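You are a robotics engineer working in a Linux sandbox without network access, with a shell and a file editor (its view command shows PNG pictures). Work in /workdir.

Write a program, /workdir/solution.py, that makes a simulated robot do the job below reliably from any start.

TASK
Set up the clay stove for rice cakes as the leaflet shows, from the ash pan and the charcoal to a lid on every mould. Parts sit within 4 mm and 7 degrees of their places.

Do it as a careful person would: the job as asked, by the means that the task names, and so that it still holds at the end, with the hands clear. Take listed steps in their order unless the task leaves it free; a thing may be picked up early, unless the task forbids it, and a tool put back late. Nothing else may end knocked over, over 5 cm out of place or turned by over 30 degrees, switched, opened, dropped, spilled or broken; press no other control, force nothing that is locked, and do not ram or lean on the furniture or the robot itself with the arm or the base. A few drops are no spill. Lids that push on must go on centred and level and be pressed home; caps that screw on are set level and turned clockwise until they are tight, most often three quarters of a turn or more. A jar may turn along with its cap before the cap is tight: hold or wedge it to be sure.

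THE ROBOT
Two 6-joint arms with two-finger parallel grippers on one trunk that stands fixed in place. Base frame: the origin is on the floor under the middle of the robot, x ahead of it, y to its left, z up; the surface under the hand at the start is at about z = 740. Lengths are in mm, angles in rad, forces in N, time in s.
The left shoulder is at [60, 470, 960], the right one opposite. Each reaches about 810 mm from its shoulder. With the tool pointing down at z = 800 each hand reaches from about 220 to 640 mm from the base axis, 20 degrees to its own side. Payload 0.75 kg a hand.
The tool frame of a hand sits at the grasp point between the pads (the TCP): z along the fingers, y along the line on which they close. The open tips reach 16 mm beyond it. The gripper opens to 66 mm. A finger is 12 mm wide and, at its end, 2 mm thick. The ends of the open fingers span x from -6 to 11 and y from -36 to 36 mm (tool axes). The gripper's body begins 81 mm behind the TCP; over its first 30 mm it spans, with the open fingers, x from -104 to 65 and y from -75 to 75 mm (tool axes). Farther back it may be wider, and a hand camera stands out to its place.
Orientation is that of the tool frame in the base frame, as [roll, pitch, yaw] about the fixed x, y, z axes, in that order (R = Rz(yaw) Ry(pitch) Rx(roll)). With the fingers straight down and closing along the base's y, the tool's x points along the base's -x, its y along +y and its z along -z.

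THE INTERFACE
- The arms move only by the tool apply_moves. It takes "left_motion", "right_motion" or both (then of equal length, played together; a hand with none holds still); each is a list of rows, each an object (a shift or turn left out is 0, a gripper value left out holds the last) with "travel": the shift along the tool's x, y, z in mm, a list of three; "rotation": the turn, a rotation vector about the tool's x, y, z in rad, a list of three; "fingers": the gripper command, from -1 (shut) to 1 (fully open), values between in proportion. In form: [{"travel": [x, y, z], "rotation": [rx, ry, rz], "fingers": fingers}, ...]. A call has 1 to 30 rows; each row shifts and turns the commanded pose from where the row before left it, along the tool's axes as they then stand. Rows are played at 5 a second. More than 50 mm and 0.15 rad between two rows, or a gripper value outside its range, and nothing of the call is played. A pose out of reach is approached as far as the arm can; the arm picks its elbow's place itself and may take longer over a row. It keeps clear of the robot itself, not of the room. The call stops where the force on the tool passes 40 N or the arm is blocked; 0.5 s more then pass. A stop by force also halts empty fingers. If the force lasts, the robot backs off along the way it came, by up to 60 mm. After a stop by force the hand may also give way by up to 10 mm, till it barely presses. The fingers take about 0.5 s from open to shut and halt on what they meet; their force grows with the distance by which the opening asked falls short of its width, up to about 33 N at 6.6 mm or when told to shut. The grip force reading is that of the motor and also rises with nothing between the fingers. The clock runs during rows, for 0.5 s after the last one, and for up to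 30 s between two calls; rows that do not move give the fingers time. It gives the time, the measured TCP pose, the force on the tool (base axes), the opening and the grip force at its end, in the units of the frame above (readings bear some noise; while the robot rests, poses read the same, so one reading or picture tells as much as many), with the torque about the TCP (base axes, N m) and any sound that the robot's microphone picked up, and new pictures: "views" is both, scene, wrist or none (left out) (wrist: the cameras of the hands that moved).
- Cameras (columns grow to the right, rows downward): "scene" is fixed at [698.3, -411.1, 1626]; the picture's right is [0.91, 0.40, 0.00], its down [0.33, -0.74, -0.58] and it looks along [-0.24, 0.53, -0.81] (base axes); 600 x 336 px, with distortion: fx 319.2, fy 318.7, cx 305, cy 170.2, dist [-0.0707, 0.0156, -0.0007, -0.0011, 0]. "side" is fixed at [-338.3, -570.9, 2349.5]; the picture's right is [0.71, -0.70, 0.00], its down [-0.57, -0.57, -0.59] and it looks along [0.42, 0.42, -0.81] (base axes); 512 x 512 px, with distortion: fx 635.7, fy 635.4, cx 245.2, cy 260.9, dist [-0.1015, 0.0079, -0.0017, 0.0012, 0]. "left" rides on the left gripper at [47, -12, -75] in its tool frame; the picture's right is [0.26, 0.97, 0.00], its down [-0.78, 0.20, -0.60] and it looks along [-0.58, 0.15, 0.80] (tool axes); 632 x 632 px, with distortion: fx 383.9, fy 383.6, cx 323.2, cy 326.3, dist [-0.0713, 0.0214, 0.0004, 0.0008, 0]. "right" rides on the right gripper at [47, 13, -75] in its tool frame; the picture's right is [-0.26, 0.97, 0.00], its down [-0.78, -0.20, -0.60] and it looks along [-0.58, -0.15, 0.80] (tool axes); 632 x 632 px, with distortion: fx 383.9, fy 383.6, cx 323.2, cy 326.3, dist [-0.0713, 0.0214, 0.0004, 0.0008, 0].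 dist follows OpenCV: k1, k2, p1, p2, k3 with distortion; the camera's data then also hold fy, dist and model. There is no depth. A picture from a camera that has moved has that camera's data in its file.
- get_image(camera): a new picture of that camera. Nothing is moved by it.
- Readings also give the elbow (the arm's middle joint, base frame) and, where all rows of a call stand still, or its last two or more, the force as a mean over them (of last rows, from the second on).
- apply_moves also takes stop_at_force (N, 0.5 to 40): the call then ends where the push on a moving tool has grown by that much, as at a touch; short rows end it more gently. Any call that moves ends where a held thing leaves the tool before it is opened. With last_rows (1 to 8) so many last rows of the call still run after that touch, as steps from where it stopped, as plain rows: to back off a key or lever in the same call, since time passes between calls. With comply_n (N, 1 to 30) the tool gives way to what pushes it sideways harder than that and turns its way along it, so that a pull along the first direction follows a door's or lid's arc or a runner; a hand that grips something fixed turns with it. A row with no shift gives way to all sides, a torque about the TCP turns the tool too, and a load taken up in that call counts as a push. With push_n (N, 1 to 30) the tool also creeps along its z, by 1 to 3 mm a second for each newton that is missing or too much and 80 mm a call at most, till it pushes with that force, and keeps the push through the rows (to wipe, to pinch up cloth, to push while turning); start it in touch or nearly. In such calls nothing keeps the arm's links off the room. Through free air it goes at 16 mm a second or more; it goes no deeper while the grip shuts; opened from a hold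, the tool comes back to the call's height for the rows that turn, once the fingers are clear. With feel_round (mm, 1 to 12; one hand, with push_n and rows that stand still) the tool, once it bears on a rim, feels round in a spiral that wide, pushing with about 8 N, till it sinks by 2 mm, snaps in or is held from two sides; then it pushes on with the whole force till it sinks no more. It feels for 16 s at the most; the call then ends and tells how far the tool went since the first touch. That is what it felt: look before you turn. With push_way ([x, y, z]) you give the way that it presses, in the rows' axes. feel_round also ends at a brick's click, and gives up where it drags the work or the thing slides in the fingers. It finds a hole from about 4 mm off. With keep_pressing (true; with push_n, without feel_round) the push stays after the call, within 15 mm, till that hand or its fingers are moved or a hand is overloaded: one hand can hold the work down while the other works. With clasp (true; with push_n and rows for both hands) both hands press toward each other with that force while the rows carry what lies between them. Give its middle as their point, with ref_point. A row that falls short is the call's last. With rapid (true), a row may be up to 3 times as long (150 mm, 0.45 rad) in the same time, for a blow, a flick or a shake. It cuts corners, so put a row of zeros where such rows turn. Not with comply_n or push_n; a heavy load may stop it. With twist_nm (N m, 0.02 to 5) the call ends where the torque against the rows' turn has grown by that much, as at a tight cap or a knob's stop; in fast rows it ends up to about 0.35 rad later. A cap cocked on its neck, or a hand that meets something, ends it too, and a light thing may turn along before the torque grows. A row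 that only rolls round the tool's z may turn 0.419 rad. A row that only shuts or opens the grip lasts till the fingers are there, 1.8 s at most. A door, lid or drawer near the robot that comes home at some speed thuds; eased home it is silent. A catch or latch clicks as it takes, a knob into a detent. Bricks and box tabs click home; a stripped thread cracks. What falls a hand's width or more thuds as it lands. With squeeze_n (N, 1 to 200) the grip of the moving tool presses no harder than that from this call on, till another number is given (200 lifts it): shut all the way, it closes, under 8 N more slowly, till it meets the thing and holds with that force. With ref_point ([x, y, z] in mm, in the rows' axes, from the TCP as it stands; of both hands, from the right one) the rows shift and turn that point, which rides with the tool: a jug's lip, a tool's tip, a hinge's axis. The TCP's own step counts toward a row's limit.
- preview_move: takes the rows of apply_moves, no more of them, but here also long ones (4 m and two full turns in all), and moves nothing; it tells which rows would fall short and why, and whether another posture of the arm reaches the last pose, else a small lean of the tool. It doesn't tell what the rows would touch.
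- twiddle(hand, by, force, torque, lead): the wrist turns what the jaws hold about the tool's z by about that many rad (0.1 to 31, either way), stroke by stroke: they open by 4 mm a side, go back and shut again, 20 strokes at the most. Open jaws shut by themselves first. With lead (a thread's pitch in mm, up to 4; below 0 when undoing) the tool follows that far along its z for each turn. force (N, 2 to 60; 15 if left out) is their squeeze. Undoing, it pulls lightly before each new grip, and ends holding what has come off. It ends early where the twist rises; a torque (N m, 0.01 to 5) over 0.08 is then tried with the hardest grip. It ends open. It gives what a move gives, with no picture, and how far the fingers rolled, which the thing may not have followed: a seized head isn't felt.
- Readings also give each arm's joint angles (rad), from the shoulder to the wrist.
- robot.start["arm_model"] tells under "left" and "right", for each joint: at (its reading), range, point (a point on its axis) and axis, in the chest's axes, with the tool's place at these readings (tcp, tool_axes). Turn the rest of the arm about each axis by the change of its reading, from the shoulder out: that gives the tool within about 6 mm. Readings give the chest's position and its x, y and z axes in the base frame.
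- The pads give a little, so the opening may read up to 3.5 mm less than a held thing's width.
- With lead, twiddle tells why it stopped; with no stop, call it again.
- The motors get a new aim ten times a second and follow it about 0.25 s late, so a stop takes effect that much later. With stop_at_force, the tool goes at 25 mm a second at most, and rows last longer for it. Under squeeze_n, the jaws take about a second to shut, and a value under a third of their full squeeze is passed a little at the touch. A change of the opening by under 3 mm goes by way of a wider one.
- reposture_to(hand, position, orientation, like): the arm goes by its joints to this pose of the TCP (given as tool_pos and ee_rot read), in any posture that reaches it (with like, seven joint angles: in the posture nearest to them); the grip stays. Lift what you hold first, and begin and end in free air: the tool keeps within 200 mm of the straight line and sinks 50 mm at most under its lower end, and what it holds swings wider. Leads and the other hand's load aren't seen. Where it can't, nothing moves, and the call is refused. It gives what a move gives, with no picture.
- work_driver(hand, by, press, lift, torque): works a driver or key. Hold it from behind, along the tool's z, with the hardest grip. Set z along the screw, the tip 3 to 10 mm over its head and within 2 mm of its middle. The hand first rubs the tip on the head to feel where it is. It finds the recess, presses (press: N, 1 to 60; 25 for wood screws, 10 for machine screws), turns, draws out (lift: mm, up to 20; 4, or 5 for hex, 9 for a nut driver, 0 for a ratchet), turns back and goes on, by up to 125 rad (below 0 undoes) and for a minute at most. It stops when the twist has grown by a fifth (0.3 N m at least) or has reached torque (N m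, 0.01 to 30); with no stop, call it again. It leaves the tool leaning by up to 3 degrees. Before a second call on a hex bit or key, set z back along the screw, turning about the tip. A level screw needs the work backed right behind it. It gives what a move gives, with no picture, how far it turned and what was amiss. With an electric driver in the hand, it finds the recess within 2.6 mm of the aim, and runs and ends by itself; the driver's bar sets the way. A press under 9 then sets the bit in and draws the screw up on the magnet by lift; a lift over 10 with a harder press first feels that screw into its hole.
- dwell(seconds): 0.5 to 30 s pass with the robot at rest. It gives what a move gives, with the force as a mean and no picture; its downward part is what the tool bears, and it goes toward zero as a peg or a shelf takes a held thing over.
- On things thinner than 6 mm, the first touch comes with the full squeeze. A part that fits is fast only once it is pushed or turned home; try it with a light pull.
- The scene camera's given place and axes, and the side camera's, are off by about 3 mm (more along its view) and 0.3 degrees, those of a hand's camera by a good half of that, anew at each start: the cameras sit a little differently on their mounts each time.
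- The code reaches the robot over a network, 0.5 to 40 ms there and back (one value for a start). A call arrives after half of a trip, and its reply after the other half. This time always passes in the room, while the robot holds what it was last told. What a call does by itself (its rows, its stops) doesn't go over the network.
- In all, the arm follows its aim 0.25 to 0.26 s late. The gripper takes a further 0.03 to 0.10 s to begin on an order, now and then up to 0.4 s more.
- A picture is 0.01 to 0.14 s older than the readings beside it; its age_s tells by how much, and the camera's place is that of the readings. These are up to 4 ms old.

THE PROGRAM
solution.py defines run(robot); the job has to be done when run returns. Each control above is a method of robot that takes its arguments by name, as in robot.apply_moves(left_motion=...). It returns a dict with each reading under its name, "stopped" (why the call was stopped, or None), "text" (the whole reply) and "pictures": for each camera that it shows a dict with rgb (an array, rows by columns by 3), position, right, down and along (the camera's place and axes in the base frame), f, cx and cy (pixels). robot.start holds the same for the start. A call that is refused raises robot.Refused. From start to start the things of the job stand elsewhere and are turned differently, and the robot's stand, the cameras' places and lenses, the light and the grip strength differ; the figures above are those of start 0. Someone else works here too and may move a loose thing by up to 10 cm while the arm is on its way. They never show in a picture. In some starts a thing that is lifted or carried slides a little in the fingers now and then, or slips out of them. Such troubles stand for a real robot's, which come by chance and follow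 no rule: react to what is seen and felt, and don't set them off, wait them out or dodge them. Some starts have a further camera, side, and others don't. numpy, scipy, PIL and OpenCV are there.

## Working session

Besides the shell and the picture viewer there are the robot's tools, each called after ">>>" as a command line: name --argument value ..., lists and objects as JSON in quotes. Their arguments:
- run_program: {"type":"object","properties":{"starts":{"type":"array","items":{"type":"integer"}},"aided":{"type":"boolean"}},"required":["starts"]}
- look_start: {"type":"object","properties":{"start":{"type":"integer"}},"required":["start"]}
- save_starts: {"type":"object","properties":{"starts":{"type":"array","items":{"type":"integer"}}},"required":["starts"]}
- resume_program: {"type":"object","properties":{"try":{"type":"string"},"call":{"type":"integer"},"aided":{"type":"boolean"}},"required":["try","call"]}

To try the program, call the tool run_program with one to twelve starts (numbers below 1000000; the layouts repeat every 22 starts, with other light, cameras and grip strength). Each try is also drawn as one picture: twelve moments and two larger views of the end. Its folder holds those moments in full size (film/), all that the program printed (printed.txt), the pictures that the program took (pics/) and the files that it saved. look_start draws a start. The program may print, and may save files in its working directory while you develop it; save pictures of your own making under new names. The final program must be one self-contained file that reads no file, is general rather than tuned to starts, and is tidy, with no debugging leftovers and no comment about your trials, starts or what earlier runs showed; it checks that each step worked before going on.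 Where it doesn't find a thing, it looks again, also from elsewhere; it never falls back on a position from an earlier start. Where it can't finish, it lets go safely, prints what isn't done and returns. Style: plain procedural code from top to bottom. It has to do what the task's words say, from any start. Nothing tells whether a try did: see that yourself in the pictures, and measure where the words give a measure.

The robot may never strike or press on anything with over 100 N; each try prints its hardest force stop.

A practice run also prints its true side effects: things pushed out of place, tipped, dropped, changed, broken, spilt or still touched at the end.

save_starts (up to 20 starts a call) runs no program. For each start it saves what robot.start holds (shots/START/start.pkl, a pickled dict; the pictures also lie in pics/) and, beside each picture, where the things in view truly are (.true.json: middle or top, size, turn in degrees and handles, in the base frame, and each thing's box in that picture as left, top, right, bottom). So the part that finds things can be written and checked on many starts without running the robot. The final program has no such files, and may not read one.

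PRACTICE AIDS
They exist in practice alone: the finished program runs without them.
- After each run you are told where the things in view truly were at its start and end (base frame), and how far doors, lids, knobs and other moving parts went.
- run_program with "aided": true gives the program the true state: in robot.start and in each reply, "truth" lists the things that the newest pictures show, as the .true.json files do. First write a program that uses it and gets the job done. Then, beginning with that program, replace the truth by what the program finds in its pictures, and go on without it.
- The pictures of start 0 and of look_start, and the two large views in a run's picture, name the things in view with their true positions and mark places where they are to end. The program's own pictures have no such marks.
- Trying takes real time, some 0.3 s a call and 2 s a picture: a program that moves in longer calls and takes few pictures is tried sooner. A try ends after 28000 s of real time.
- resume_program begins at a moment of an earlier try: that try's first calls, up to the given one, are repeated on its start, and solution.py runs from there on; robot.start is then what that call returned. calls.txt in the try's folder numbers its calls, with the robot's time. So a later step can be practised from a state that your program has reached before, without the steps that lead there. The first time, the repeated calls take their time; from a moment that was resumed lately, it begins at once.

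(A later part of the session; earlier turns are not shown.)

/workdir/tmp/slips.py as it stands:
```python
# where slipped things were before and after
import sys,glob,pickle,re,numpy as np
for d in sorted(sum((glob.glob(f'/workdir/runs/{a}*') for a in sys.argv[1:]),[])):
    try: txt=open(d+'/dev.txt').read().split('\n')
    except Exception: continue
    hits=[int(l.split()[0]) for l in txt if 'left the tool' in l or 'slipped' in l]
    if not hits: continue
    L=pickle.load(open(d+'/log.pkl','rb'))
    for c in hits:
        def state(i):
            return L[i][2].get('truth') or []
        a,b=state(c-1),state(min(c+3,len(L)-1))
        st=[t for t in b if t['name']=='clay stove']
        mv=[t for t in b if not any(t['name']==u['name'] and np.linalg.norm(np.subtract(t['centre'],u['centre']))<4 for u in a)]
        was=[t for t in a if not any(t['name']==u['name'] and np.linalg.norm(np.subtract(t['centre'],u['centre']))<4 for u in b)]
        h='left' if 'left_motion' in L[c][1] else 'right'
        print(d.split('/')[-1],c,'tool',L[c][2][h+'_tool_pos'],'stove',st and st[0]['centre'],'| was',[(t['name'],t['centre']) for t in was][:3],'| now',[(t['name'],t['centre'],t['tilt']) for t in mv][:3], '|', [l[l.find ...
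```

>>> run_program --starts '[90,91,92,93,94,95,96,97,98,99,100,101]' --aided true

```text
start 90: the program ran to its end; ended at 778 s after 418 calls; force stops 0; side effects: none; picture: runs/023_start90/film.png
truly, at the start (base frame, mm): clay stove middle [492.0, 215.0, 800.0], turned -95.0 degrees; ash pan middle [280.0, 388.0, 756.0], turned 6.0 degrees; charcoal basket middle [298.0, 718.0, 768.0], turned -2.0 degrees; mould plate middle [516.0, 522.0, 745.0], turned -88.0 degrees; clay mould middle [247.0, 102.0, 751.0], turned -93.0 degrees; mould lid middle [252.0, -83.0, 757.0], turned 26.0 degrees; clay mould middle [300.0, -262.0, 751.0], turned -7.0 degrees; mould lid middle [350.0, -27.0, 757.0], turned 145.0 degrees; clay mould middle [551.0, -218.0, 751.0], turned 150.0 degrees; mould lid middle [239.0, 20.0, 757.0], turned -84.0 degrees; clay mould middle [251.0, 243.0, 751.0], turned 11.0 degrees; mould lid middle [452.0, -96.0, 757.0], turned 27.0 degrees; clay mould middle [661.0, -113.0, 751.0], turned 76.0 degrees; mould lid middle [643.0, 17.0, 757.0], turned 39.0 degrees; clay mould middle [486.0, 15.0, 751.0], turned -110.0 degrees; mould lid middle [349.0, -151.0, 757.0], turned 52.0 degrees
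truly, at the end (base frame, mm): clay stove middle [494.0, 253.0, 800.0], turned -45.0 degrees; ash pan middle [441.0, 200.0, 764.0], turned -45.0 degrees; charcoal basket middle [493.0, 254.0, 812.0], turned -77.0 degrees; mould plate middle [493.0, 252.0, 857.0], turned -46.0 degrees; clay mould middle [428.0, 270.0, 861.0], turned 41.0 degrees; mould lid middle [446.0, 205.0, 884.0], turned 85.0 degrees; clay mould middle [511.0, 187.0, 861.0], turned 38.0 degrees; mould lid middle [427.0, 271.0, 884.0], turned 175.0 degrees; clay mould middle [476.0, 318.0, 861.0], turned 164.0 degrees; mould lid middle [493.0, 253.0, 884.0], turned 50.0 degrees; clay mould middle [493.0, 253.0, 861.0], turned 11.0 degrees; mould lid middle [560.0, 235.0, 884.0], turned 56.0 degrees; clay mould middle [542.0, 300.0, 861.0], turned 89.0 degrees; mould lid middle [542.0, 300.0, 884.0], turned 121.0 degrees; clay mould middle [445.0, 205.0, 861.0], turned -156.0 degrees; mould lid middle [512.0, 186.0, 884.0], turned 85.0 degrees
the plate is not where it was seen
The stove is set up.
clock 778.4 calls 419

start 91: the program ran to its end; ended at 763 s after 442 calls; force stops 0; side effects: none; picture: runs/023_start91/film.png
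truly, at the start (base frame, mm): clay stove middle [484.0, 375.0, 800.0], turned 87.0 degrees; ash pan middle [293.0, 634.0, 756.0], turned 8.0 degrees; charcoal basket middle [279.0, 886.0, 768.0], turned -154.0 degrees; mould plate middle [483.0, 667.0, 745.0], turned -88.0 degrees; clay mould middle [279.0, 281.0, 751.0], turned -164.0 degrees; mould lid middle [266.0, 45.0, 757.0], turned -121.0 degrees; clay mould middle [279.0, -92.0, 751.0], turned 87.0 degrees; mould lid middle [342.0, 188.0, 757.0], turned -67.0 degrees; clay mould middle [355.0, 68.0, 751.0], turned -91.0 degrees; mould lid middle [432.0, 74.0, 757.0], turned -86.0 degrees; clay mould middle [276.0, 396.0, 751.0], turned -70.0 degrees; mould lid middle [597.0, -141.0, 757.0], turned -56.0 degrees; clay mould middle [557.0, -19.0, 751.0], turned -85.0 degrees; mould lid middle [520.0, 175.0, 757.0], turned -87.0 degrees; clay mould middle [445.0, -17.0, 751.0], turned 158.0 degrees; mould lid middle [653.0, 91.0, 757.0], turned -141.0 degrees
truly, at the end (base frame, mm): clay stove middle [486.0, 387.0, 800.0], turned -28.0 degrees; ash pan middle [450.0, 321.0, 764.0], turned -28.0 degrees; charcoal basket middle [485.0, 387.0, 812.0], turned 134.0 degrees; mould plate middle [485.0, 388.0, 857.0], turned 151.0 degrees; clay mould middle [554.0, 388.0, 861.0], turned -162.0 degrees; mould lid middle [555.0, 389.0, 884.0], turned -74.0 degrees; clay mould middle [451.0, 446.0, 861.0], turned 149.0 degrees; mould lid middle [418.0, 384.0, 884.0], turned -121.0 degrees; clay mould middle [519.0, 447.0, 861.0], turned -148.0 degrees; mould lid middle [518.0, 447.0, 884.0], turned -69.0 degrees; clay mould middle [486.0, 389.0, 861.0], turned 52.0 degrees; mould lid middle [522.0, 329.0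, 884.0], turned 85.0 degrees; clay mould middle [454.0, 328.0, 861.0], turned -40.0 degrees; mould lid middle [450.0, 446.0, 884.0], turned -15.0 degrees; clay mould middle [417.0, 386.0, 861.0], turned -138.0 degrees; mould lid middle [454.0, 328.0, 884.0], turned 165.0 degrees
the fingers missed the lid
the lid is not where it was seen
the lid slipped out of the fingers
The stove is set up.
clock 762.9 calls 443

start 92: the program ran to its end; ended at 950 s after 483 calls; force stops 0; side effects: none; picture: runs/023_start92/film.png
truly, at the start (base frame, mm): clay stove middle [473.0, 170.0, 800.0], turned -87.0 degrees; ash pan middle [292.0, 444.0, 756.0], turned -1.0 degrees; charcoal basket middle [327.0, 664.0, 768.0], turned -171.0 degrees; mould plate middle [496.0, 447.0, 745.0], turned -90.0 degrees; clay mould middle [254.0, 129.0, 751.0], turned 96.0 degrees; mould lid middle [202.0, -126.0, 757.0], turned -155.0 degrees; clay mould middle [342.0, -112.0, 751.0], turned -6.0 degrees; mould lid middle [443.0, -20.0, 757.0], turned -100.0 degrees; clay mould middle [592.0, -313.0, 751.0], turned -12.0 degrees; mould lid middle [331.0, -29.0, 757.0], turned 12.0 degrees; clay mould middle [480.0, -98.0, 751.0], turned 0.0 degrees; mould lid middle [365.0, -203.0, 757.0], turned 164.0 degrees; clay mould middle [468.0, -200.0, 751.0], turned -161.0 degrees; mould lid middle [546.0, -17.0, 757.0], turned -78.0 degrees; clay mould middle [585.0, -201.0, 751.0], turned -91.0 degrees; mould lid middle [632.0, -119.0, 757.0], turned 115.0 degrees
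truly, at the end (base frame, mm): clay stove middle [525.0, 176.0, 800.0], turned -165.0 degrees; ash pan middle [506.0, 248.0, 764.0], turned -163.0 degrees; charcoal basket middle [524.0, 175.0, 812.0], turned 129.0 degrees; mould plate middle [524.0, 177.0, 857.0], turned -164.0 degrees; clay mould middle [525.0, 176.0, 861.0], turned 96.0 degrees; mould lid middle [459.0, 193.0, 884.0], turned 113.0 degrees; clay mould middle [573.0, 225.0, 861.0], turned 54.0 degrees; mould lid middle [507.0, 242.0, 884.0], turned -114.0 degrees; clay mould middle [592.0, 160.0, 861.0], turned 46.0 degrees; mould lid middle [573.0, 226.0, 884.0], turned 44.0 degrees; clay mould middle [460.0, 193.0, 861.0], turned 140.0 degrees; mould lid middle [544.0, 110.0, 884.0], turned -151.0 degrees; clay mould middle [477.0, 127.0, 861.0], turned -117.0 degrees; mould lid middle [477.0, 127.0, 884.0], turned -15.0 degrees; clay mould middle [544.0, 111.0, 861.0], turned 129.0 degrees; mould lid middle [592.0, 160.0, 884.0], turned -159.0 degrees
the plate slipped out of the fingers
the fingers missed the mould
the mould is not where it was seen
The stove is set up.
clock 949.6 calls 484

start 93: the program ran to its end; ended at 711 s after 439 calls; force stops 0; side effects: none; picture: runs/023_start93/film.png
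truly, at the start (base frame, mm): clay stove middle [536.0, 385.0, 800.0], turned -90.0 degrees; ash pan middle [359.0, 624.0, 756.0], turned 17.0 degrees; charcoal basket middle [366.0, 860.0, 768.0], turned -94.0 degrees; mould plate middle [562.0, 714.0, 745.0], turned 87.0 degrees; clay mould middle [290.0, 272.0, 751.0], turned 45.0 degrees; mould lid middle [316.0, 115.0, 757.0], turned 113.0 degrees; clay mould middle [433.0, -17.0, 751.0], turned -159.0 degrees; mould lid middle [377.0, 203.0, 757.0], turned -94.0 degrees; clay mould middle [635.0, -116.0, 751.0], turned -38.0 degrees; mould lid middle [334.0, -2.0, 757.0], turned -110.0 degrees; clay mould middle [540.0, 177.0, 751.0], turned -70.0 degrees; mould lid middle [548.0, 82.0, 757.0], turned -101.0 degrees; clay mould middle [650.0, 104.0, 751.0], turned -142.0 degrees; mould lid middle [715.0, 259.0, 757.0], turned 170.0 degrees; clay mould middle [580.0, -27.0, 751.0], turned 103.0 degrees; mould lid middle [380.0, -142.0, 757.0], turned 52.0 degrees
truly, at the end (base frame, mm): clay stove middle [538.0, 415.0, 800.0], turned -134.0 degrees; ash pan middle [485.0, 467.0, 764.0], turned -134.0 degrees; charcoal basket middle [538.0, 414.0, 812.0], turned -153.0 degrees; mould plate middle [538.0, 416.0, 857.0], turned 46.0 degrees; clay mould middle [538.0, 415.0, 861.0], turned 90.0 degrees; mould lid middle [489.0, 463.0, 884.0], turned 173.0 degrees; clay mould middle [473.0, 397.0, 861.0], turned -83.0 degrees; mould lid middle [556.0, 480.0, 884.0], turned -48.0 degrees; clay mould middle [604.0, 433.0, 861.0], turned -71.0 degrees; mould lid middle [472.0, 396.0, 884.0], turned -64.0 degrees; clay mould middle [488.0, 463.0, 861.0], turned -39.0 degrees; mould lid middle [522.0, 350.0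, 884.0], turned -68.0 degrees; clay mould middle [521.0, 349.0, 861.0], turned -153.0 degrees; mould lid middle [588.0, 368.0, 884.0], turned 172.0 degrees; clay mould middle [588.0, 368.0, 861.0], turned 168.0 degrees; mould lid middle [605.0, 433.0, 884.0], turned 111.0 degrees
The stove is set up.
clock 710.8 calls 440

start 94: the program ran to its end; ended at 1216 s after 554 calls; force stops 0; side effects: none; picture: runs/023_start94/film.png
truly, at the start (base frame, mm): clay stove middle [457.0, 249.0, 800.0], turned 179.0 degrees; ash pan middle [260.0, 439.0, 756.0], turned 5.0 degrees; charcoal basket middle [274.0, 726.0, 768.0], turned 97.0 degrees; mould plate middle [480.0, 598.0, 745.0], turned -82.0 degrees; clay mould middle [270.0, 173.0, 751.0], turned 98.0 degrees; mould lid middle [271.0, -255.0, 757.0], turned -73.0 degrees; clay mould middle [487.0, -224.0, 751.0], turned 168.0 degrees; mould lid middle [356.0, 32.0, 757.0], turned 128.0 degrees; clay mould middle [265.0, -115.0, 751.0], turned 127.0 degrees; mould lid middle [355.0, -79.0, 757.0], turned -86.0 degrees; clay mould middle [256.0, 15.0, 751.0], turned -152.0 degrees; mould lid middle [467.0, -15.0, 757.0], turned -89.0 degrees; clay mould middle [475.0, -105.0, 751.0], turned 32.0 degrees; mould lid middle [574.0, 67.0, 757.0], turned -84.0 degrees; clay mould middle [611.0, -22.0, 751.0], turned 6.0 degrees; mould lid middle [577.0, -194.0, 757.0], turned 60.0 degrees
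truly, at the end (base frame, mm): clay stove middle [455.0, 291.0, 800.0], turned 178.0 degrees; ash pan middle [459.0, 365.0, 764.0], turned 179.0 degrees; charcoal basket middle [454.0, 292.0, 812.0], turned 6.0 degrees; mould plate middle [455.0, 292.0, 857.0], turned 179.0 degrees; clay mould middle [455.0, 292.0, 861.0], turned 111.0 degrees; mould lid middle [453.0, 223.0, 884.0], turned -44.0 degrees; clay mould middle [514.0, 256.0, 861.0], turned -133.0 degrees; mould lid middle [516.0, 323.0, 884.0], turned -159.0 degrees; clay mould middle [458.0, 360.0, 861.0], turned -161.0 degrees; mould lid middle [459.0, 360.0, 884.0], turned -24.0 degrees; clay mould middle [515.0, 324.0, 861.0], turned -108.0 degrees; mould lid middle [398.0, 327.0, 884.0], turned -91.0 degrees; clay mould middle [397.0, 327.0, 861.0], turned 61.0 degrees; mould lid middle [395.0, 257.0, 884.0], turned -71.0 degrees; clay mould middle [452.0, 223.0, 861.0], turned -113.0 degrees; mould lid middle [513.0, 255.0, 884.0], turned 104.0 degrees
the stove is not where it was seen
the fingers missed the mould
the mould is not where it was seen
the right arm was stopped: stopped in row 9 (right hand): the held thing left the tool; the commanded pose is now the measured one
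The stove is set up.
clock 1216.5 calls 555

start 95: the program ran to its end; ended at 762 s after 449 calls; force stops 1, the hardest at 40 N; side effects: none; picture: runs/023_start95/film.png
truly, at the start (base frame, mm): clay stove middle [499.0, 285.0, 800.0], turned -90.0 degrees; ash pan middle [260.0, 596.0, 756.0], turned 3.0 degrees; charcoal basket middle [280.0, 810.0, 768.0], turned 9.0 degrees; mould plate middle [472.0, 689.0, 745.0], turned 89.0 degrees; clay mould middle [272.0, 111.0, 751.0], turned 93.0 degrees; mould lid middle [286.0, 10.0, 757.0], turned -61.0 degrees; clay mould middle [244.0, -94.0, 751.0], turned 97.0 degrees; mould lid middle [306.0, 385.0, 757.0], turned 112.0 degrees; clay mould middle [325.0, -101.0, 751.0], turned 102.0 degrees; mould lid middle [377.0, -189.0, 757.0], turned 62.0 degrees; clay mould middle [465.0, 63.0, 751.0], turned -90.0 degrees; mould lid middle [467.0, -170.0, 757.0], turned -168.0 degrees; clay mould middle [382.0, -8.0, 751.0], turned -161.0 degrees; mould lid middle [352.0, 108.0, 757.0], turned 95.0 degrees; clay mould middle [513.0, -28.0, 751.0], turned 84.0 degrees; mould lid middle [667.0, 55.0, 757.0], turned 91.0 degrees
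truly, at the end (base frame, mm): clay stove middle [497.0, 288.0, 800.0], turned -150.0 degrees; ash pan middle [461.0, 353.0, 764.0], turned -149.0 degrees; charcoal basket middle [495.0, 288.0, 812.0], turned -39.0 degrees; mould plate middle [498.0, 288.0, 857.0], turned 30.0 degrees; clay mould middle [498.0, 288.0, 861.0], turned 160.0 degrees; mould lid middle [430.0, 287.0, 884.0], turned -16.0 degrees; clay mould middle [430.0, 288.0, 861.0], turned -83.0 degrees; mould lid middle [498.0, 287.0, 884.0], turned -19.0 degrees; clay mould middle [464.0, 228.0, 861.0], turned 87.0 degrees; mould lid middle [463.0, 228.0, 884.0], turned 121.0 degrees; clay mould middle [532.0, 347.0, 861.0], turned -30.0 degrees; mould lid middle [566.0, 288.0, 884.0], turned -90.0 degrees; clay mould middle [463.0, 348.0, 861.0], turned -110.0 degrees; mould lid middle [463.0, 348.0, 884.0], turned 152.0 degrees; clay mould middle [532.0, 229.0, 861.0], turned 89.0 degrees; mould lid middle [532.0, 229.0, 884.0], turned 139.0 degrees
the basket is not where it was seen
the left arm was stopped: stopped in row 9 (left hand): the held thing left the tool; the commanded pose is now the measured one
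the left arm was stopped: stopped in row 5 (left hand): the held thing left the tool; the commanded pose is now the measured one
The stove is set up.
clock 762.2 calls 450

start 96: the program ran to its end; ended at 199 s after 104 calls; force stops 11, the hardest at 61 N; side effects: none; picture: runs/023_start96/film.png
truly, at the start (base frame, mm): clay stove middle [467.0, 349.0, 800.0], turned -92.0 degrees; ash pan middle [261.0, 509.0, 756.0], turned 10.0 degrees; charcoal basket middle [252.0, 721.0, 768.0], turned -67.0 degrees; mould plate middle [486.0, 700.0, 745.0], turned -106.0 degrees; clay mould middle [255.0, 325.0, 751.0], turned 30.0 degrees; mould lid middle [263.0, 78.0, 757.0], turned -63.0 degrees; clay mould middle [259.0, -74.0, 751.0], turned 155.0 degrees; mould lid middle [274.0, 225.0, 757.0], turned 90.0 degrees; clay mould middle [370.0, -35.0, 751.0], turned -163.0 degrees; mould lid middle [666.0, 83.0, 757.0], turned 101.0 degrees; clay mould middle [454.0, 159.0, 751.0], turned -70.0 degrees; mould lid middle [336.0, -232.0, 757.0], turned -103.0 degrees; clay mould middle [555.0, 26.0, 751.0], turned 15.0 degrees; mould lid middle [658.0, 243.0, 757.0], turned -128.0 degrees; clay mould middle [634.0, -77.0, 751.0], turned 100.0 degrees; mould lid middle [474.0, -159.0, 757.0], turned 96.0 degrees
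truly, at the end (base frame, mm): clay stove middle [480.0, 376.0, 800.0], turned -172.0 degrees; ash pan middle [386.0, 574.0, 756.0], turned 150.0 degrees; charcoal basket middle [252.0, 721.0, 768.0], turned -67.0 degrees; mould plate middle [520.0, 751.0, 745.0], turned -107.0 degrees; clay mould middle [255.0, 325.0, 751.0], turned 30.0 degrees; mould lid middle [263.0, 78.0, 757.0], turned -63.0 degrees; clay mould middle [259.0, -74.0, 751.0], turned 155.0 degrees; mould lid middle [274.0, 225.0, 757.0], turned 90.0 degrees; clay mould middle [370.0, -35.0, 751.0], turned -163.0 degrees; mould lid middle [666.0, 83.0, 757.0], turned 101.0 degrees; clay mould middle [454.0, 159.0, 751.0], turned -70.0 degrees; mould lid middle [336.0, -232.0, 757.0], turned -103.0 degrees; clay mould middle [555.0, 26.0, 751.0], turned 15.0 degrees; mould lid middle [658.0, 243.0, 757.0], turned -128.0 degrees; clay mould middle [634.0, -77.0, 751.0], turned 100.0 degrees; mould lid middle [474.0, -159.0, 757.0], turned 96.0 degrees
the plate is not where it was seen
the left arm was stopped: stopped in row 9 (left hand): the held thing left the tool; the commanded pose is now the measured one
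the left arm was stopped: stopped in row 5 (left hand): the force on the tool passed its limit at 54 N (the readings are from after the stop); the commanded pose is now the measured one
the left arm was stopped: stopped in row 3 (left hand): the force on the tool passed its limit at 61 N (the readings are from after the stop); the commanded pose is now the measured one
the left arm was stopped: stopped in row 3 (left hand): the force on the tool passed its limit at 51 N (the readings are from after the stop); the commanded pose is now the measured one
the left arm was stopped: stopped in row 3 (left hand): the force on the tool passed its limit at 55 N (the readings are from after the stop); the commanded pose is now the measured one
the left arm was stopped: stopped in row 3 (left hand): the force on the tool passed its limit at 50 N (the readings are from after the stop); the commanded pose is now the measured one
the left arm was stopped: stopped in row 4 (left hand): the force on the tool passed its limit at 52 N (the readings are from after the stop); the commanded pose is now the measured one
the left arm was stopped: stopped in row 4 (left hand): the force on the tool passed its limit at 50 N (the readings are from after the stop); the commanded pose is now the measured one
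the left arm was stopped: stopped in row 4 (left hand): the force on the tool passed its limit at 48 N (the readings are from after the stop); the commanded pose is now the measured one
the left arm was stopped: stopped in row 4 (left hand): the force on the tool passed its limit at 52 N (the readings are from after the stop); the commanded pose is now the measured one
the left arm was stopped: stopped in row 4 (left hand): the force on the tool passed its limit at 47 N (the readings are from after the stop); the commanded pose is now the measured one
the left arm was stopped: stopped in row 4 (left hand): the force on the tool passed its limit at 40 N (the readings are from after the stop); the commanded pose is now the measured one
Not done: 1 plate, 1 basket, 1 pan, 7 mould, 7 lid
clock 199.3 calls 105

start 97: the program did not end by itself; ended at 566 s after 335 calls; force stops 0; side effects: none; picture: runs/023_start97/film.png
truly, at the start (base frame, mm): clay stove middle [490.0, 314.0, 800.0], turned -87.0 degrees; ash pan middle [294.0, 614.0, 756.0], turned 2.0 degrees; charcoal basket middle [294.0, 822.0, 768.0], turned -71.0 degrees; mould plate middle [485.0, 600.0, 745.0], turned -96.0 degrees; clay mould middle [235.0, 273.0, 751.0], turned 60.0 degrees; mould lid middle [356.0, 115.0, 757.0], turned -94.0 degrees; clay mould middle [319.0, -56.0, 751.0], turned 147.0 degrees; mould lid middle [257.0, 459.0, 757.0], turned 104.0 degrees; clay mould middle [342.0, 32.0, 751.0], turned -80.0 degrees; mould lid middle [280.0, -192.0, 757.0], turned -2.0 degrees; mould lid middle [431.0, -248.0, 757.0], turned -69.0 degrees; clay mould middle [451.0, -31.0, 751.0], turned -110.0 degrees; mould lid middle [586.0, 124.0, 757.0], turned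 -35.0 degrees; clay mould middle [569.0, 14.0, 751.0], turned -44.0 degrees; mould lid middle [668.0, -50.0, 757.0], turned -59.0 degrees; clay mould middle [582.0, -70.0, 751.0], turned -91.0 degrees
truly, at the end (base frame, mm): clay stove middle [491.0, 326.0, 800.0], turned -37.0 degrees; ash pan middle [446.0, 267.0, 764.0], turned -37.0 degrees; charcoal basket middle [489.0, 327.0, 812.0], turned -97.0 degrees; mould plate middle [491.0, 326.0, 857.0], turned -38.0 degrees; clay mould middle [492.0, 327.0, 861.0], turned -143.0 degrees; mould lid middle [424.0, 335.0, 884.0], turned -72.0 degrees; clay mould middle [517.0, 263.0, 861.0], turned -176.0 degrees; mould lid middle [493.0, 327.0, 884.0], turned 81.0 degrees; clay mould middle [424.0, 335.0, 861.0], turned -44.0 degrees; mould lid middle [559.0, 317.0, 884.0], turned 40.0 degrees; clay mould middle [449.0, 272.0, 861.0], turned -111.0 degrees; mould lid middle [431.0, -248.0, 757.0], turned -69.0 degrees; clay mould middle [558.0, 317.0, 861.0], turned -59.0 degrees; mould lid middle [518.0, 262.0, 884.0], turned -33.0 degrees; clay mould middle [533.0, 381.0, 861.0], turned -8.0 degrees; mould lid middle [302.0, 2.0, 757.0], turned 20.0 degrees
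the basket is not where it was seen
the basket is not where it was seen
the lid slipped out of the fingers

start 98: the program ran to its end; ended at 717 s after 406 calls; force stops 0; side effects: none; picture: runs/023_start98/film.png
truly, at the start (base frame, mm): clay stove middle [492.0, 319.0, 800.0], turned -91.0 degrees; ash pan middle [277.0, 556.0, 756.0], turned -25.0 degrees; charcoal basket middle [289.0, 733.0, 768.0], turned -88.0 degrees; mould plate middle [489.0, 611.0, 745.0], turned -91.0 degrees; clay mould middle [266.0, 103.0, 751.0], turned -14.0 degrees; mould lid middle [256.0, -26.0, 757.0], turned -45.0 degrees; clay mould middle [555.0, -135.0, 751.0], turned 89.0 degrees; mould lid middle [477.0, 81.0, 757.0], turned 55.0 degrees; clay mould middle [358.0, 97.0, 751.0], turned 122.0 degrees; mould lid middle [291.0, -167.0, 757.0], turned 12.0 degrees; clay mould middle [301.0, 252.0, 751.0], turned 75.0 degrees; mould lid middle [368.0, -26.0, 757.0], turned -12.0 degrees; clay mould middle [709.0, 188.0, 751.0], turned -15.0 degrees; mould lid middle [501.0, -42.0, 757.0], turned -83.0 degrees; clay mould middle [598.0, 29.0, 751.0], turned -91.0 degrees; mould lid middle [389.0, -204.0, 757.0], turned 90.0 degrees
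truly, at the end (base frame, mm): clay stove middle [509.0, 347.0, 800.0], turned -152.0 degrees; ash pan middle [474.0, 413.0, 764.0], turned -151.0 degrees; charcoal basket middle [507.0, 346.0, 812.0], turned -150.0 degrees; mould plate middle [509.0, 347.0, 857.0], turned -151.0 degrees; clay mould middle [545.0, 405.0, 861.0], turned 65.0 degrees; mould lid middle [544.0, 405.0, 884.0], turned 14.0 degrees; clay mould middle [578.0, 345.0, 861.0], turned 118.0 degrees; mould lid middle [476.0, 407.0, 884.0], turned 85.0 degrees; clay mould middle [476.0, 407.0, 861.0], turned 166.0 degrees; mould lid middle [475.0, 290.0, 884.0], turned 53.0 degrees; clay mould middle [508.0, 347.0, 861.0], turned 104.0 degrees; mould lid middle [441.0, 349.0, 884.0], turned 28.0 degrees; clay mould middle [473.0, 290.0, 861.0], turned -135.0 degrees; mould lid middle [542.0, 287.0, 884.0], turned -54.0 degrees; clay mould middle [441.0, 349.0, 861.0], turned -42.0 degrees; mould lid middle [577.0, 345.0, 884.0], turned 134.0 degrees
The stove is set up.
clock 716.5 calls 407

start 99: the program ran to its end; ended at 785 s after 422 calls; force stops 1, the hardest at 40 N; side effects: none; picture: runs/023_start99/film.png
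truly, at the start (base frame, mm): clay stove middle [465.0, 167.0, 800.0], turned -86.0 degrees; ash pan middle [270.0, 444.0, 756.0], turned 11.0 degrees; charcoal basket middle [281.0, 624.0, 768.0], turned -132.0 degrees; mould plate middle [497.0, 471.0, 745.0], turned -86.0 degrees; clay mould middle [278.0, 66.0, 751.0], turned -105.0 degrees; mould lid middle [304.0, -124.0, 757.0], turned 94.0 degrees; clay mould middle [561.0, -315.0, 751.0], turned -175.0 degrees; mould lid middle [271.0, 253.0, 757.0], turned -150.0 degrees; clay mould middle [276.0, -348.0, 751.0], turned 154.0 degrees; mould lid middle [271.0, -213.0, 757.0], turned 50.0 degrees; clay mould middle [386.0, -45.0, 751.0], turned -105.0 degrees; mould lid middle [401.0, -134.0, 757.0], turned 18.0 degrees; clay mould middle [494.0, -204.0, 751.0], turned 98.0 degrees; mould lid middle [654.0, -58.0, 757.0], turned -118.0 degrees; clay mould middle [511.0, -30.0, 751.0], turned -125.0 degrees; mould lid middle [637.0, -188.0, 757.0], turned 64.0 degrees
truly, at the end (base frame, mm): clay stove middle [452.0, 164.0, 800.0], turned -158.0 degrees; ash pan middle [425.0, 234.0, 764.0], turned -159.0 degrees; charcoal basket middle [453.0, 164.0, 812.0], turned 146.0 degrees; mould plate middle [452.0, 164.0, 857.0], turned -157.0 degrees; clay mould middle [453.0, 164.0, 861.0], turned 8.0 degrees; mould lid middle [427.0, 227.0, 884.0], turned 117.0 degrees; clay mould middle [519.0, 155.0, 861.0], turned 163.0 degrees; mould lid middle [453.0, 164.0, 884.0], turned -22.0 degrees; clay mould middle [410.0, 111.0, 861.0], turned 127.0 degrees; mould lid middle [411.0, 111.0, 884.0], turned 3.0 degrees; clay mould middle [492.0, 218.0, 861.0], turned -36.0 degrees; mould lid middle [386.0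, 173.0, 884.0], turned 51.0 degrees; clay mould middle [385.0, 173.0, 861.0], turned 61.0 degrees; mould lid middle [478.0, 101.0, 884.0], turned -11.0 degrees; clay mould middle [427.0, 227.0, 861.0], turned -72.0 degrees; mould lid middle [520.0, 154.0, 884.0], turned 152.0 degrees
the pan is not where it was seen
The stove is set up.
clock 784.7 calls 423

start 100: the program ran to its end; ended at 744 s after 411 calls; force stops 0; side effects: none; picture: runs/023_start100/film.png
truly, at the start (base frame, mm): clay stove middle [476.0, 306.0, 800.0], turned -88.0 degrees; ash pan middle [281.0, 325.0, 756.0], turned 176.0 degrees; charcoal basket middle [337.0, 806.0, 768.0], turned 6.0 degrees; mould plate middle [430.0, 594.0, 745.0], turned -180.0 degrees; clay mould middle [257.0, 173.0, 751.0], turned 173.0 degrees; mould lid middle [262.0, 31.0, 757.0], turned -92.0 degrees; clay mould middle [602.0, -84.0, 751.0], turned -17.0 degrees; mould lid middle [357.0, 120.0, 757.0], turned -90.0 degrees; clay mould middle [256.0, -211.0, 751.0], turned 79.0 degrees; mould lid middle [395.0, -245.0, 757.0], turned -20.0 degrees; clay mould middle [433.0, 124.0, 751.0], turned -89.0 degrees; mould lid middle [349.0, 22.0, 757.0], turned -56.0 degrees; clay mould middle [445.0, -4.0, 751.0], turned 115.0 degrees; mould lid middle [533.0, 116.0, 757.0], turned -87.0 degrees; clay mould middle [702.0, 239.0, 751.0], turned -27.0 degrees; mould lid middle [575.0, 35.0, 757.0], turned -16.0 degrees
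truly, at the end (base frame, mm): clay stove middle [478.0, 349.0, 800.0], turned -45.0 degrees; ash pan middle [426.0, 295.0, 764.0], turned -45.0 degrees; charcoal basket middle [476.0, 349.0, 812.0], turned -53.0 degrees; mould plate middle [478.0, 349.0, 857.0], turned 135.0 degrees; clay mould middle [478.0, 349.0, 861.0], turned -172.0 degrees; mould lid middle [542.0, 330.0, 884.0], turned -17.0 degrees; clay mould middle [496.0, 283.0, 861.0], turned 82.0 degrees; mould lid middle [477.0, 349.0, 884.0], turned -60.0 degrees; clay mould middle [412.0, 367.0, 861.0], turned 155.0 degrees; mould lid middle [496.0, 283.0, 884.0], turned 70.0 degrees; clay mould middle [543.0, 331.0, 861.0], turned -58.0 degrees; mould lid middle [525.0, 396.0, 884.0], turned 20.0 degrees; clay mould middle [526.0, 397.0, 861.0], turned 145.0 degrees; mould lid middle [461.0, 414.0, 884.0], turned -70.0 degrees; clay mould middle [461.0, 414.0, 861.0], turned -58.0 degrees; mould lid middle [430.0, 299.0, 884.0], turned 0.0 degrees
the fingers missed the mould
the mould is not where it was seen
The stove is set up.
clock 743.5 calls 412

start 101: the program ran to its end; ended at 736 s after 411 calls; force stops 0; side effects: none; picture: runs/023_start101/film.png
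truly, at the start (base frame, mm): clay stove middle [468.0, 268.0, 800.0], turned -88.0 degrees; ash pan middle [289.0, 505.0, 756.0], turned 0.0 degrees; charcoal basket middle [267.0, 712.0, 768.0], turned 165.0 degrees; mould plate middle [481.0, 597.0, 745.0], turned -86.0 degrees; clay mould middle [291.0, 202.0, 751.0], turned 95.0 degrees; mould lid middle [257.0, 13.0, 757.0], turned 80.0 degrees; clay mould middle [252.0, -85.0, 751.0], turned -87.0 degrees; mould lid middle [391.0, 80.0, 757.0], turned -91.0 degrees; clay mould middle [345.0, -10.0, 751.0], turned -94.0 degrees; mould lid middle [364.0, -191.0, 757.0], turned 180.0 degrees; clay mould middle [486.0, 83.0, 751.0], turned 2.0 degrees; mould lid middle [640.0, 33.0, 757.0], turned -171.0 degrees; clay mould middle [347.0, -102.0, 751.0], turned 77.0 degrees; mould lid middle [446.0, -80.0, 757.0], turned -28.0 degrees; clay mould middle [539.0, -17.0, 751.0], turned -112.0 degrees; mould lid middle [554.0, -178.0, 757.0], turned 89.0 degrees
truly, at the end (base frame, mm): clay stove middle [474.0, 284.0, 800.0], turned -144.0 degrees; ash pan middle [431.0, 345.0, 764.0], turned -143.0 degrees; charcoal basket middle [473.0, 284.0, 812.0], turned 98.0 degrees; mould plate middle [474.0, 285.0, 857.0], turned -144.0 degrees; clay mould middle [474.0, 284.0, 861.0], turned -169.0 degrees; mould lid middle [502.0, 347.0, 884.0], turned 113.0 degrees; clay mould middle [406.0, 277.0, 861.0], turned 41.0 degrees; mould lid middle [434.0, 340.0, 884.0], turned -38.0 degrees; clay mould middle [503.0, 347.0, 861.0], turned -10.0 degrees; mould lid middle [515.0, 229.0, 884.0], turned -114.0 degrees; clay mould middle [434.0, 339.0, 861.0], turned 58.0 degrees; mould lid middle [446.0, 222.0, 884.0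], turned 113.0 degrees; clay mould middle [447.0, 221.0, 861.0], turned 69.0 degrees; mould lid middle [406.0, 278.0, 884.0], turned -5.0 degrees; clay mould middle [515.0, 229.0, 861.0], turned -87.0 degrees; mould lid middle [542.0, 290.0, 884.0], turned 160.0 degrees
the left arm was stopped: stopped in row 8 (left hand): the held thing left the tool; the commanded pose is now the measured one
the left arm was stopped: stopped in row 11 (left hand): the held thing left the tool; the commanded pose is now the measured one
The stove is set up.
clock 735.9 calls 412
```

```bash
cd /workdir && python tmp/chk.py 023 | cut -c1-130 && python tmp/slips.py 023
```

```text
023_start90 L2 778 s pan 0.7/0 basket 1.4/0 plate 1.4/0 mould 1.1/0 lid 1.6/0 dyaw -1 | in 2 | takes 30 | ['89 !! the plate is not
023_start91 L3 762 s pan 1.2/0 basket 1.0/0 plate 1.4/0 mould 2.0/0 lid 1.5/0 dyaw -1 | in 2 | takes 27 | ['55 !! the fingers miss
023_start92 L4 949 s pan 0.3/0 basket 1.4/0 plate 1.4/0 mould 2.2/0 lid 2.2/0 dyaw 1 | in 2 | takes 35 | ['44 !! the plate slipped
023_start93 L5 710 s pan 0.6/0 basket 1.0/0 plate 1.0/0 mould 1.5/0 lid 2.0/0 dyaw 0 | in 2 | takes 24 | [] 0
023_start94 L6 1216 s pan 1.4/0 basket 1.4/0 plate 1.0/0 mould 1.8/0 lid 2.2/0 dyaw 1 | in 2 | takes 35 | ['137 !! the stove is no
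023_start95 L7 762 s pan 1.3/0 basket 2.0/0 plate 1.0/0 mould 1.6/0 lid 1.4/0 dyaw 0 | in 3 | takes 28 | ['77 !! the basket is not
023_start96 L8 199 s pan 149.9/0 basket 413.5/0 plate 377.1/0 mould 441.3/0 lid 562.2/0 dyaw 65 | in 0 | takes 6 | ['40 !! the pla
/workdir/runs/023_start97 no log
023_start98 L10 716 s pan 0.4/0 basket 2.2/0 plate 0.0/0 mould 1.3/0 lid 2.0/0 dyaw 1 | in 2 | takes 28 | [] 0
023_start99 L11 784 s pan 1.4/0 basket 1.0/0 plate 0.0/0 mould 1.8/0 lid 1.2/0 dyaw 1 | in 2 | takes 27 | ['54 !! the pan is not w
023_start100 L12 743 s pan 1.6/0 basket 2.0/0 plate 0.0/0 mould 0.7/0 lid 2.1/0 dyaw 0 | in 2 | takes 28 | ['235 !! the fingers mi
023_start101 L13 735 s pan 1.1/0 basket 1.0/0 plate 1.0/0 mould 1.8/0 lid 1.2/0 dyaw 0 | in 2 | takes 26 | ['136 !! the left arm w
023_start101 136 tool [484.2, 125.7, 935.9] stove [474.0, 284.0, 800.0] | was [('clay mould', [492.0, 79.0, 796.0])] | now [('clay mould', [477.0, 82.0, 751.0], 0)] | !! The stove is set up.
023_start101 325 tool [393.1, 443.2, 892.4] stove [474.0, 284.0, 800.0] | was [('mould lid', [313.0, 518.0, 791.0])] | now [('mould lid', [375.0, 477.0, 757.0], 0)] | !! The stove is set up.
023_start91 318 tool [523.4, 175.4, 811.3] stove [486.0, 387.0, 800.0] | was [] | now [] | !! The stove is set up.
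023_start92 44 tool [496.9, 416.3, 819.2] stove [525.0, 176.0, 800.0] | was [] | now [] | !! The stove is set up.
023_start94 328 tool [496.8, -6.9, 840.1] stove [455.0, 291.0, 800.0] | was [('clay mould', [612.0, -21.0, 793.0])] | now [('clay mould', [571.0, -82.0, 751.0], 0)] | !! The stove is set up.
023_start95 122 tool [354.4, 140.2, 877.3] stove [497.0, 288.0, 800.0] | was [('clay mould', [272.0, 109.0, 787.0])] | now [('clay mould', [326.0, 155.0, 751.0], 0)] | !! The stove is set up.
023_start95 278 tool [307.5, 384.4, 814.2] stove [497.0, 288.0, 800.0] | was [] | now [] | !! The stove is set up.
023_start96 61 tool [302.2, 527.4, 912.5] stove [464.0, 388.0, 800.0] | was [('ash pan', [260.0, 509.0, 790.0])] | now [('ash pan', [328.0, 520.0, 756.0], 0)] | !! Not done: 1 plate, 1 basket, 1 pan, 7Traceback (most recent call last):
  File "/workdir/tmp/slips.py", line 8, in <module>
    L=pickle.load(open(d+'/log.pkl','rb'))
                  ~~~~^^^^^^^^^^^^^^^^^^^
FileNotFoundError: [Errno 2] No such file or directory: '/workdir/runs/023_start97/log.pkl'
```

```bash
cd /workdir && ls runs/023_start97; tail -5 runs/023_start97/dev.txt | cut -c1-200; cat runs/023_start97/printed.txt; tail -3 runs/023_start97/calls.txt | cut -c1-200; dmesg 2>/dev/null | tail -5; cat /sys/fs/cgroup/memory.events 2>/dev/null; echo; cut -c1-200 runs/023_start96/dev.txt | head -40
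```

```text
calls.txt
dev.txt
film
film.png
pics
printed.txt
solution.py
322   down [0.4 0.7 1. ] tips 25.1
325   sits lid [0.5 0.4 0. ] astray 1.2 lean 0.3 turn 0.0 L t29 [st100 mo96 li100 li95] S0.96
327 take R t49 [] lid [663 -53 740] S0.88 clock 552
331   hold R t49 [-0.2  0.2  0.1  0.3 -0.7 -0.1] S0.88 op 17.0 []
332   hold R t48 [-0.2  0.  -0.1  0.1 -0.9 -0.1] S0.80 op 16.4 [pa81]
the basket is not where it was seen
the basket is not where it was seen
the lid slipped out of the fingers
333 563.7 s apply_moves
334 565.5 s apply_moves
335 566.4 s apply_moves

11 door 3.141592653589793 0.77
11 turn wanted [ 69. -65.] now inf door 178
20 drag -36.0 turned -30.0 shift [ 5. 48.] planned [ 4. 46.] from home [ 4. 46.] goal [-1. 37.]
20 turn wanted [ 69. -30.] now inf door 148
29 drag -33.0 turned -25.8 shift [-38. -27.] planned [-32. -28.] from home [-33.  20.] goal [-1. 37.]
29 turn wanted [ 65. -15.] now inf door 122
38 drag -18.0 turned -14.4 shift [21.  7.] planned [22.  9.] from home [-12.  27.] goal [-1. 37.]
38 turn wanted [45.  0.] now 60.0 door 108
39 take L t0 [] plate [482 695 740] S0.86 clock 97
40 take L t0 [] plate [482 695 740] UNSEEN clock 98
40 !! the plate is not where it was seen
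44 turn wanted [30.  0.] now 45.0 door 108
54 drag 0.0 turned -3.5 shift [8. 7.] planned [14. 13.] from home [-4. 34.] goal [-1. 37.]
54 turn wanted [30.  0.] now 45.0 door 105
55 take L t0 [st73] pan [260 501 740] S0.98 clock 126
56 take L t0 [st89] pan [261 501 740] S0.92 clock 127
60   hold L t0 [-0.3  0.4 -0.3  0.   0.4 -0.2] S0.95 op 2.4 []
61 !! the left arm was stopped: stopped in row 9 (left hand): the held thing left the tool; the commanded pose is now the measured one
65   hold L t1 [-0.3  0.4 -0.3  0.   0.4 -0.2] UNSEEN op 0.3 []
70 turn wanted [30.  0.] now 45.0 door 105
71 take L t8 [] pan [329 507 740] S1.00 clock 156
72 take L t8 [] pan [329 507 740] S1.00 clock 158
77   hold L t8 [-0.  -0.1  0.5 -0.1  0.1  0. ] S0.90 op 2.4 []
79   hold L t8 [ 0.5 11.2 -0.9 19.7 -1.2 -0.5] S0.95 op 2.4 [st70]
80 !! the left arm was stopped: stopped in row 5 (left hand): the force on the tool passed its limit at 54 N (the readings are from after the stop); the commanded pose is now the measured one
82 !! the left arm was stopped: stopped in row 3 (left hand): the force on the tool passed its limit at 61 N (the readings are from after the stop); the commanded pose is now the measured one
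84 !! the left arm was stopped: stopped in row 3 (left hand): the force on the tool passed its limit at 51 N (the readings are from after the stop); the commanded pose is now the measured one
86 !! the left arm was stopped: stopped in row 3 (left hand): the force on the tool passed its limit at 55 N (the readings are from after the stop); the commanded pose is now the measured one
88 !! the left arm was stopped: stopped in row 3 (left hand): the force on the tool passed its limit at 50 N (the readings are from after the stop); the commanded pose is now the measured one
90 !! the left arm was stopped: stopped in row 4 (left hand): the force on the tool passed its limit at 52 N (the readings are from after the stop); the commanded pose is now the measured one
92 !! the left arm was stopped: stopped in row 4 (left hand): the force on the tool passed its limit at 50 N (the readings are from after the stop); the commanded pose is now the measured one
94 !! the left arm was stopped: stopped in row 4 (left hand): the force on the tool passed its limit at 48 N (the readings are from after the stop); the commanded pose is now the measured one
96 !! the left arm was stopped: stopped in row 4 (left hand): the force on the tool passed its limit at 52 N (the readings are from after the stop); the commanded pose is now the measured one
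98 !! the left arm was stopped: stopped in row 4 (left hand): the force on the tool passed its limit at 47 N (the readings are from after the stop); the commanded pose is now the measured one
100 !! the left arm was stopped: stopped in row 4 (left hand): the force on the tool passed its limit at 40 N (the readings are from after the stop); the commanded pose is now the measured one
104 !! Not done: 1 plate, 1 basket, 1 pan, 7 mould, 7 lid
```

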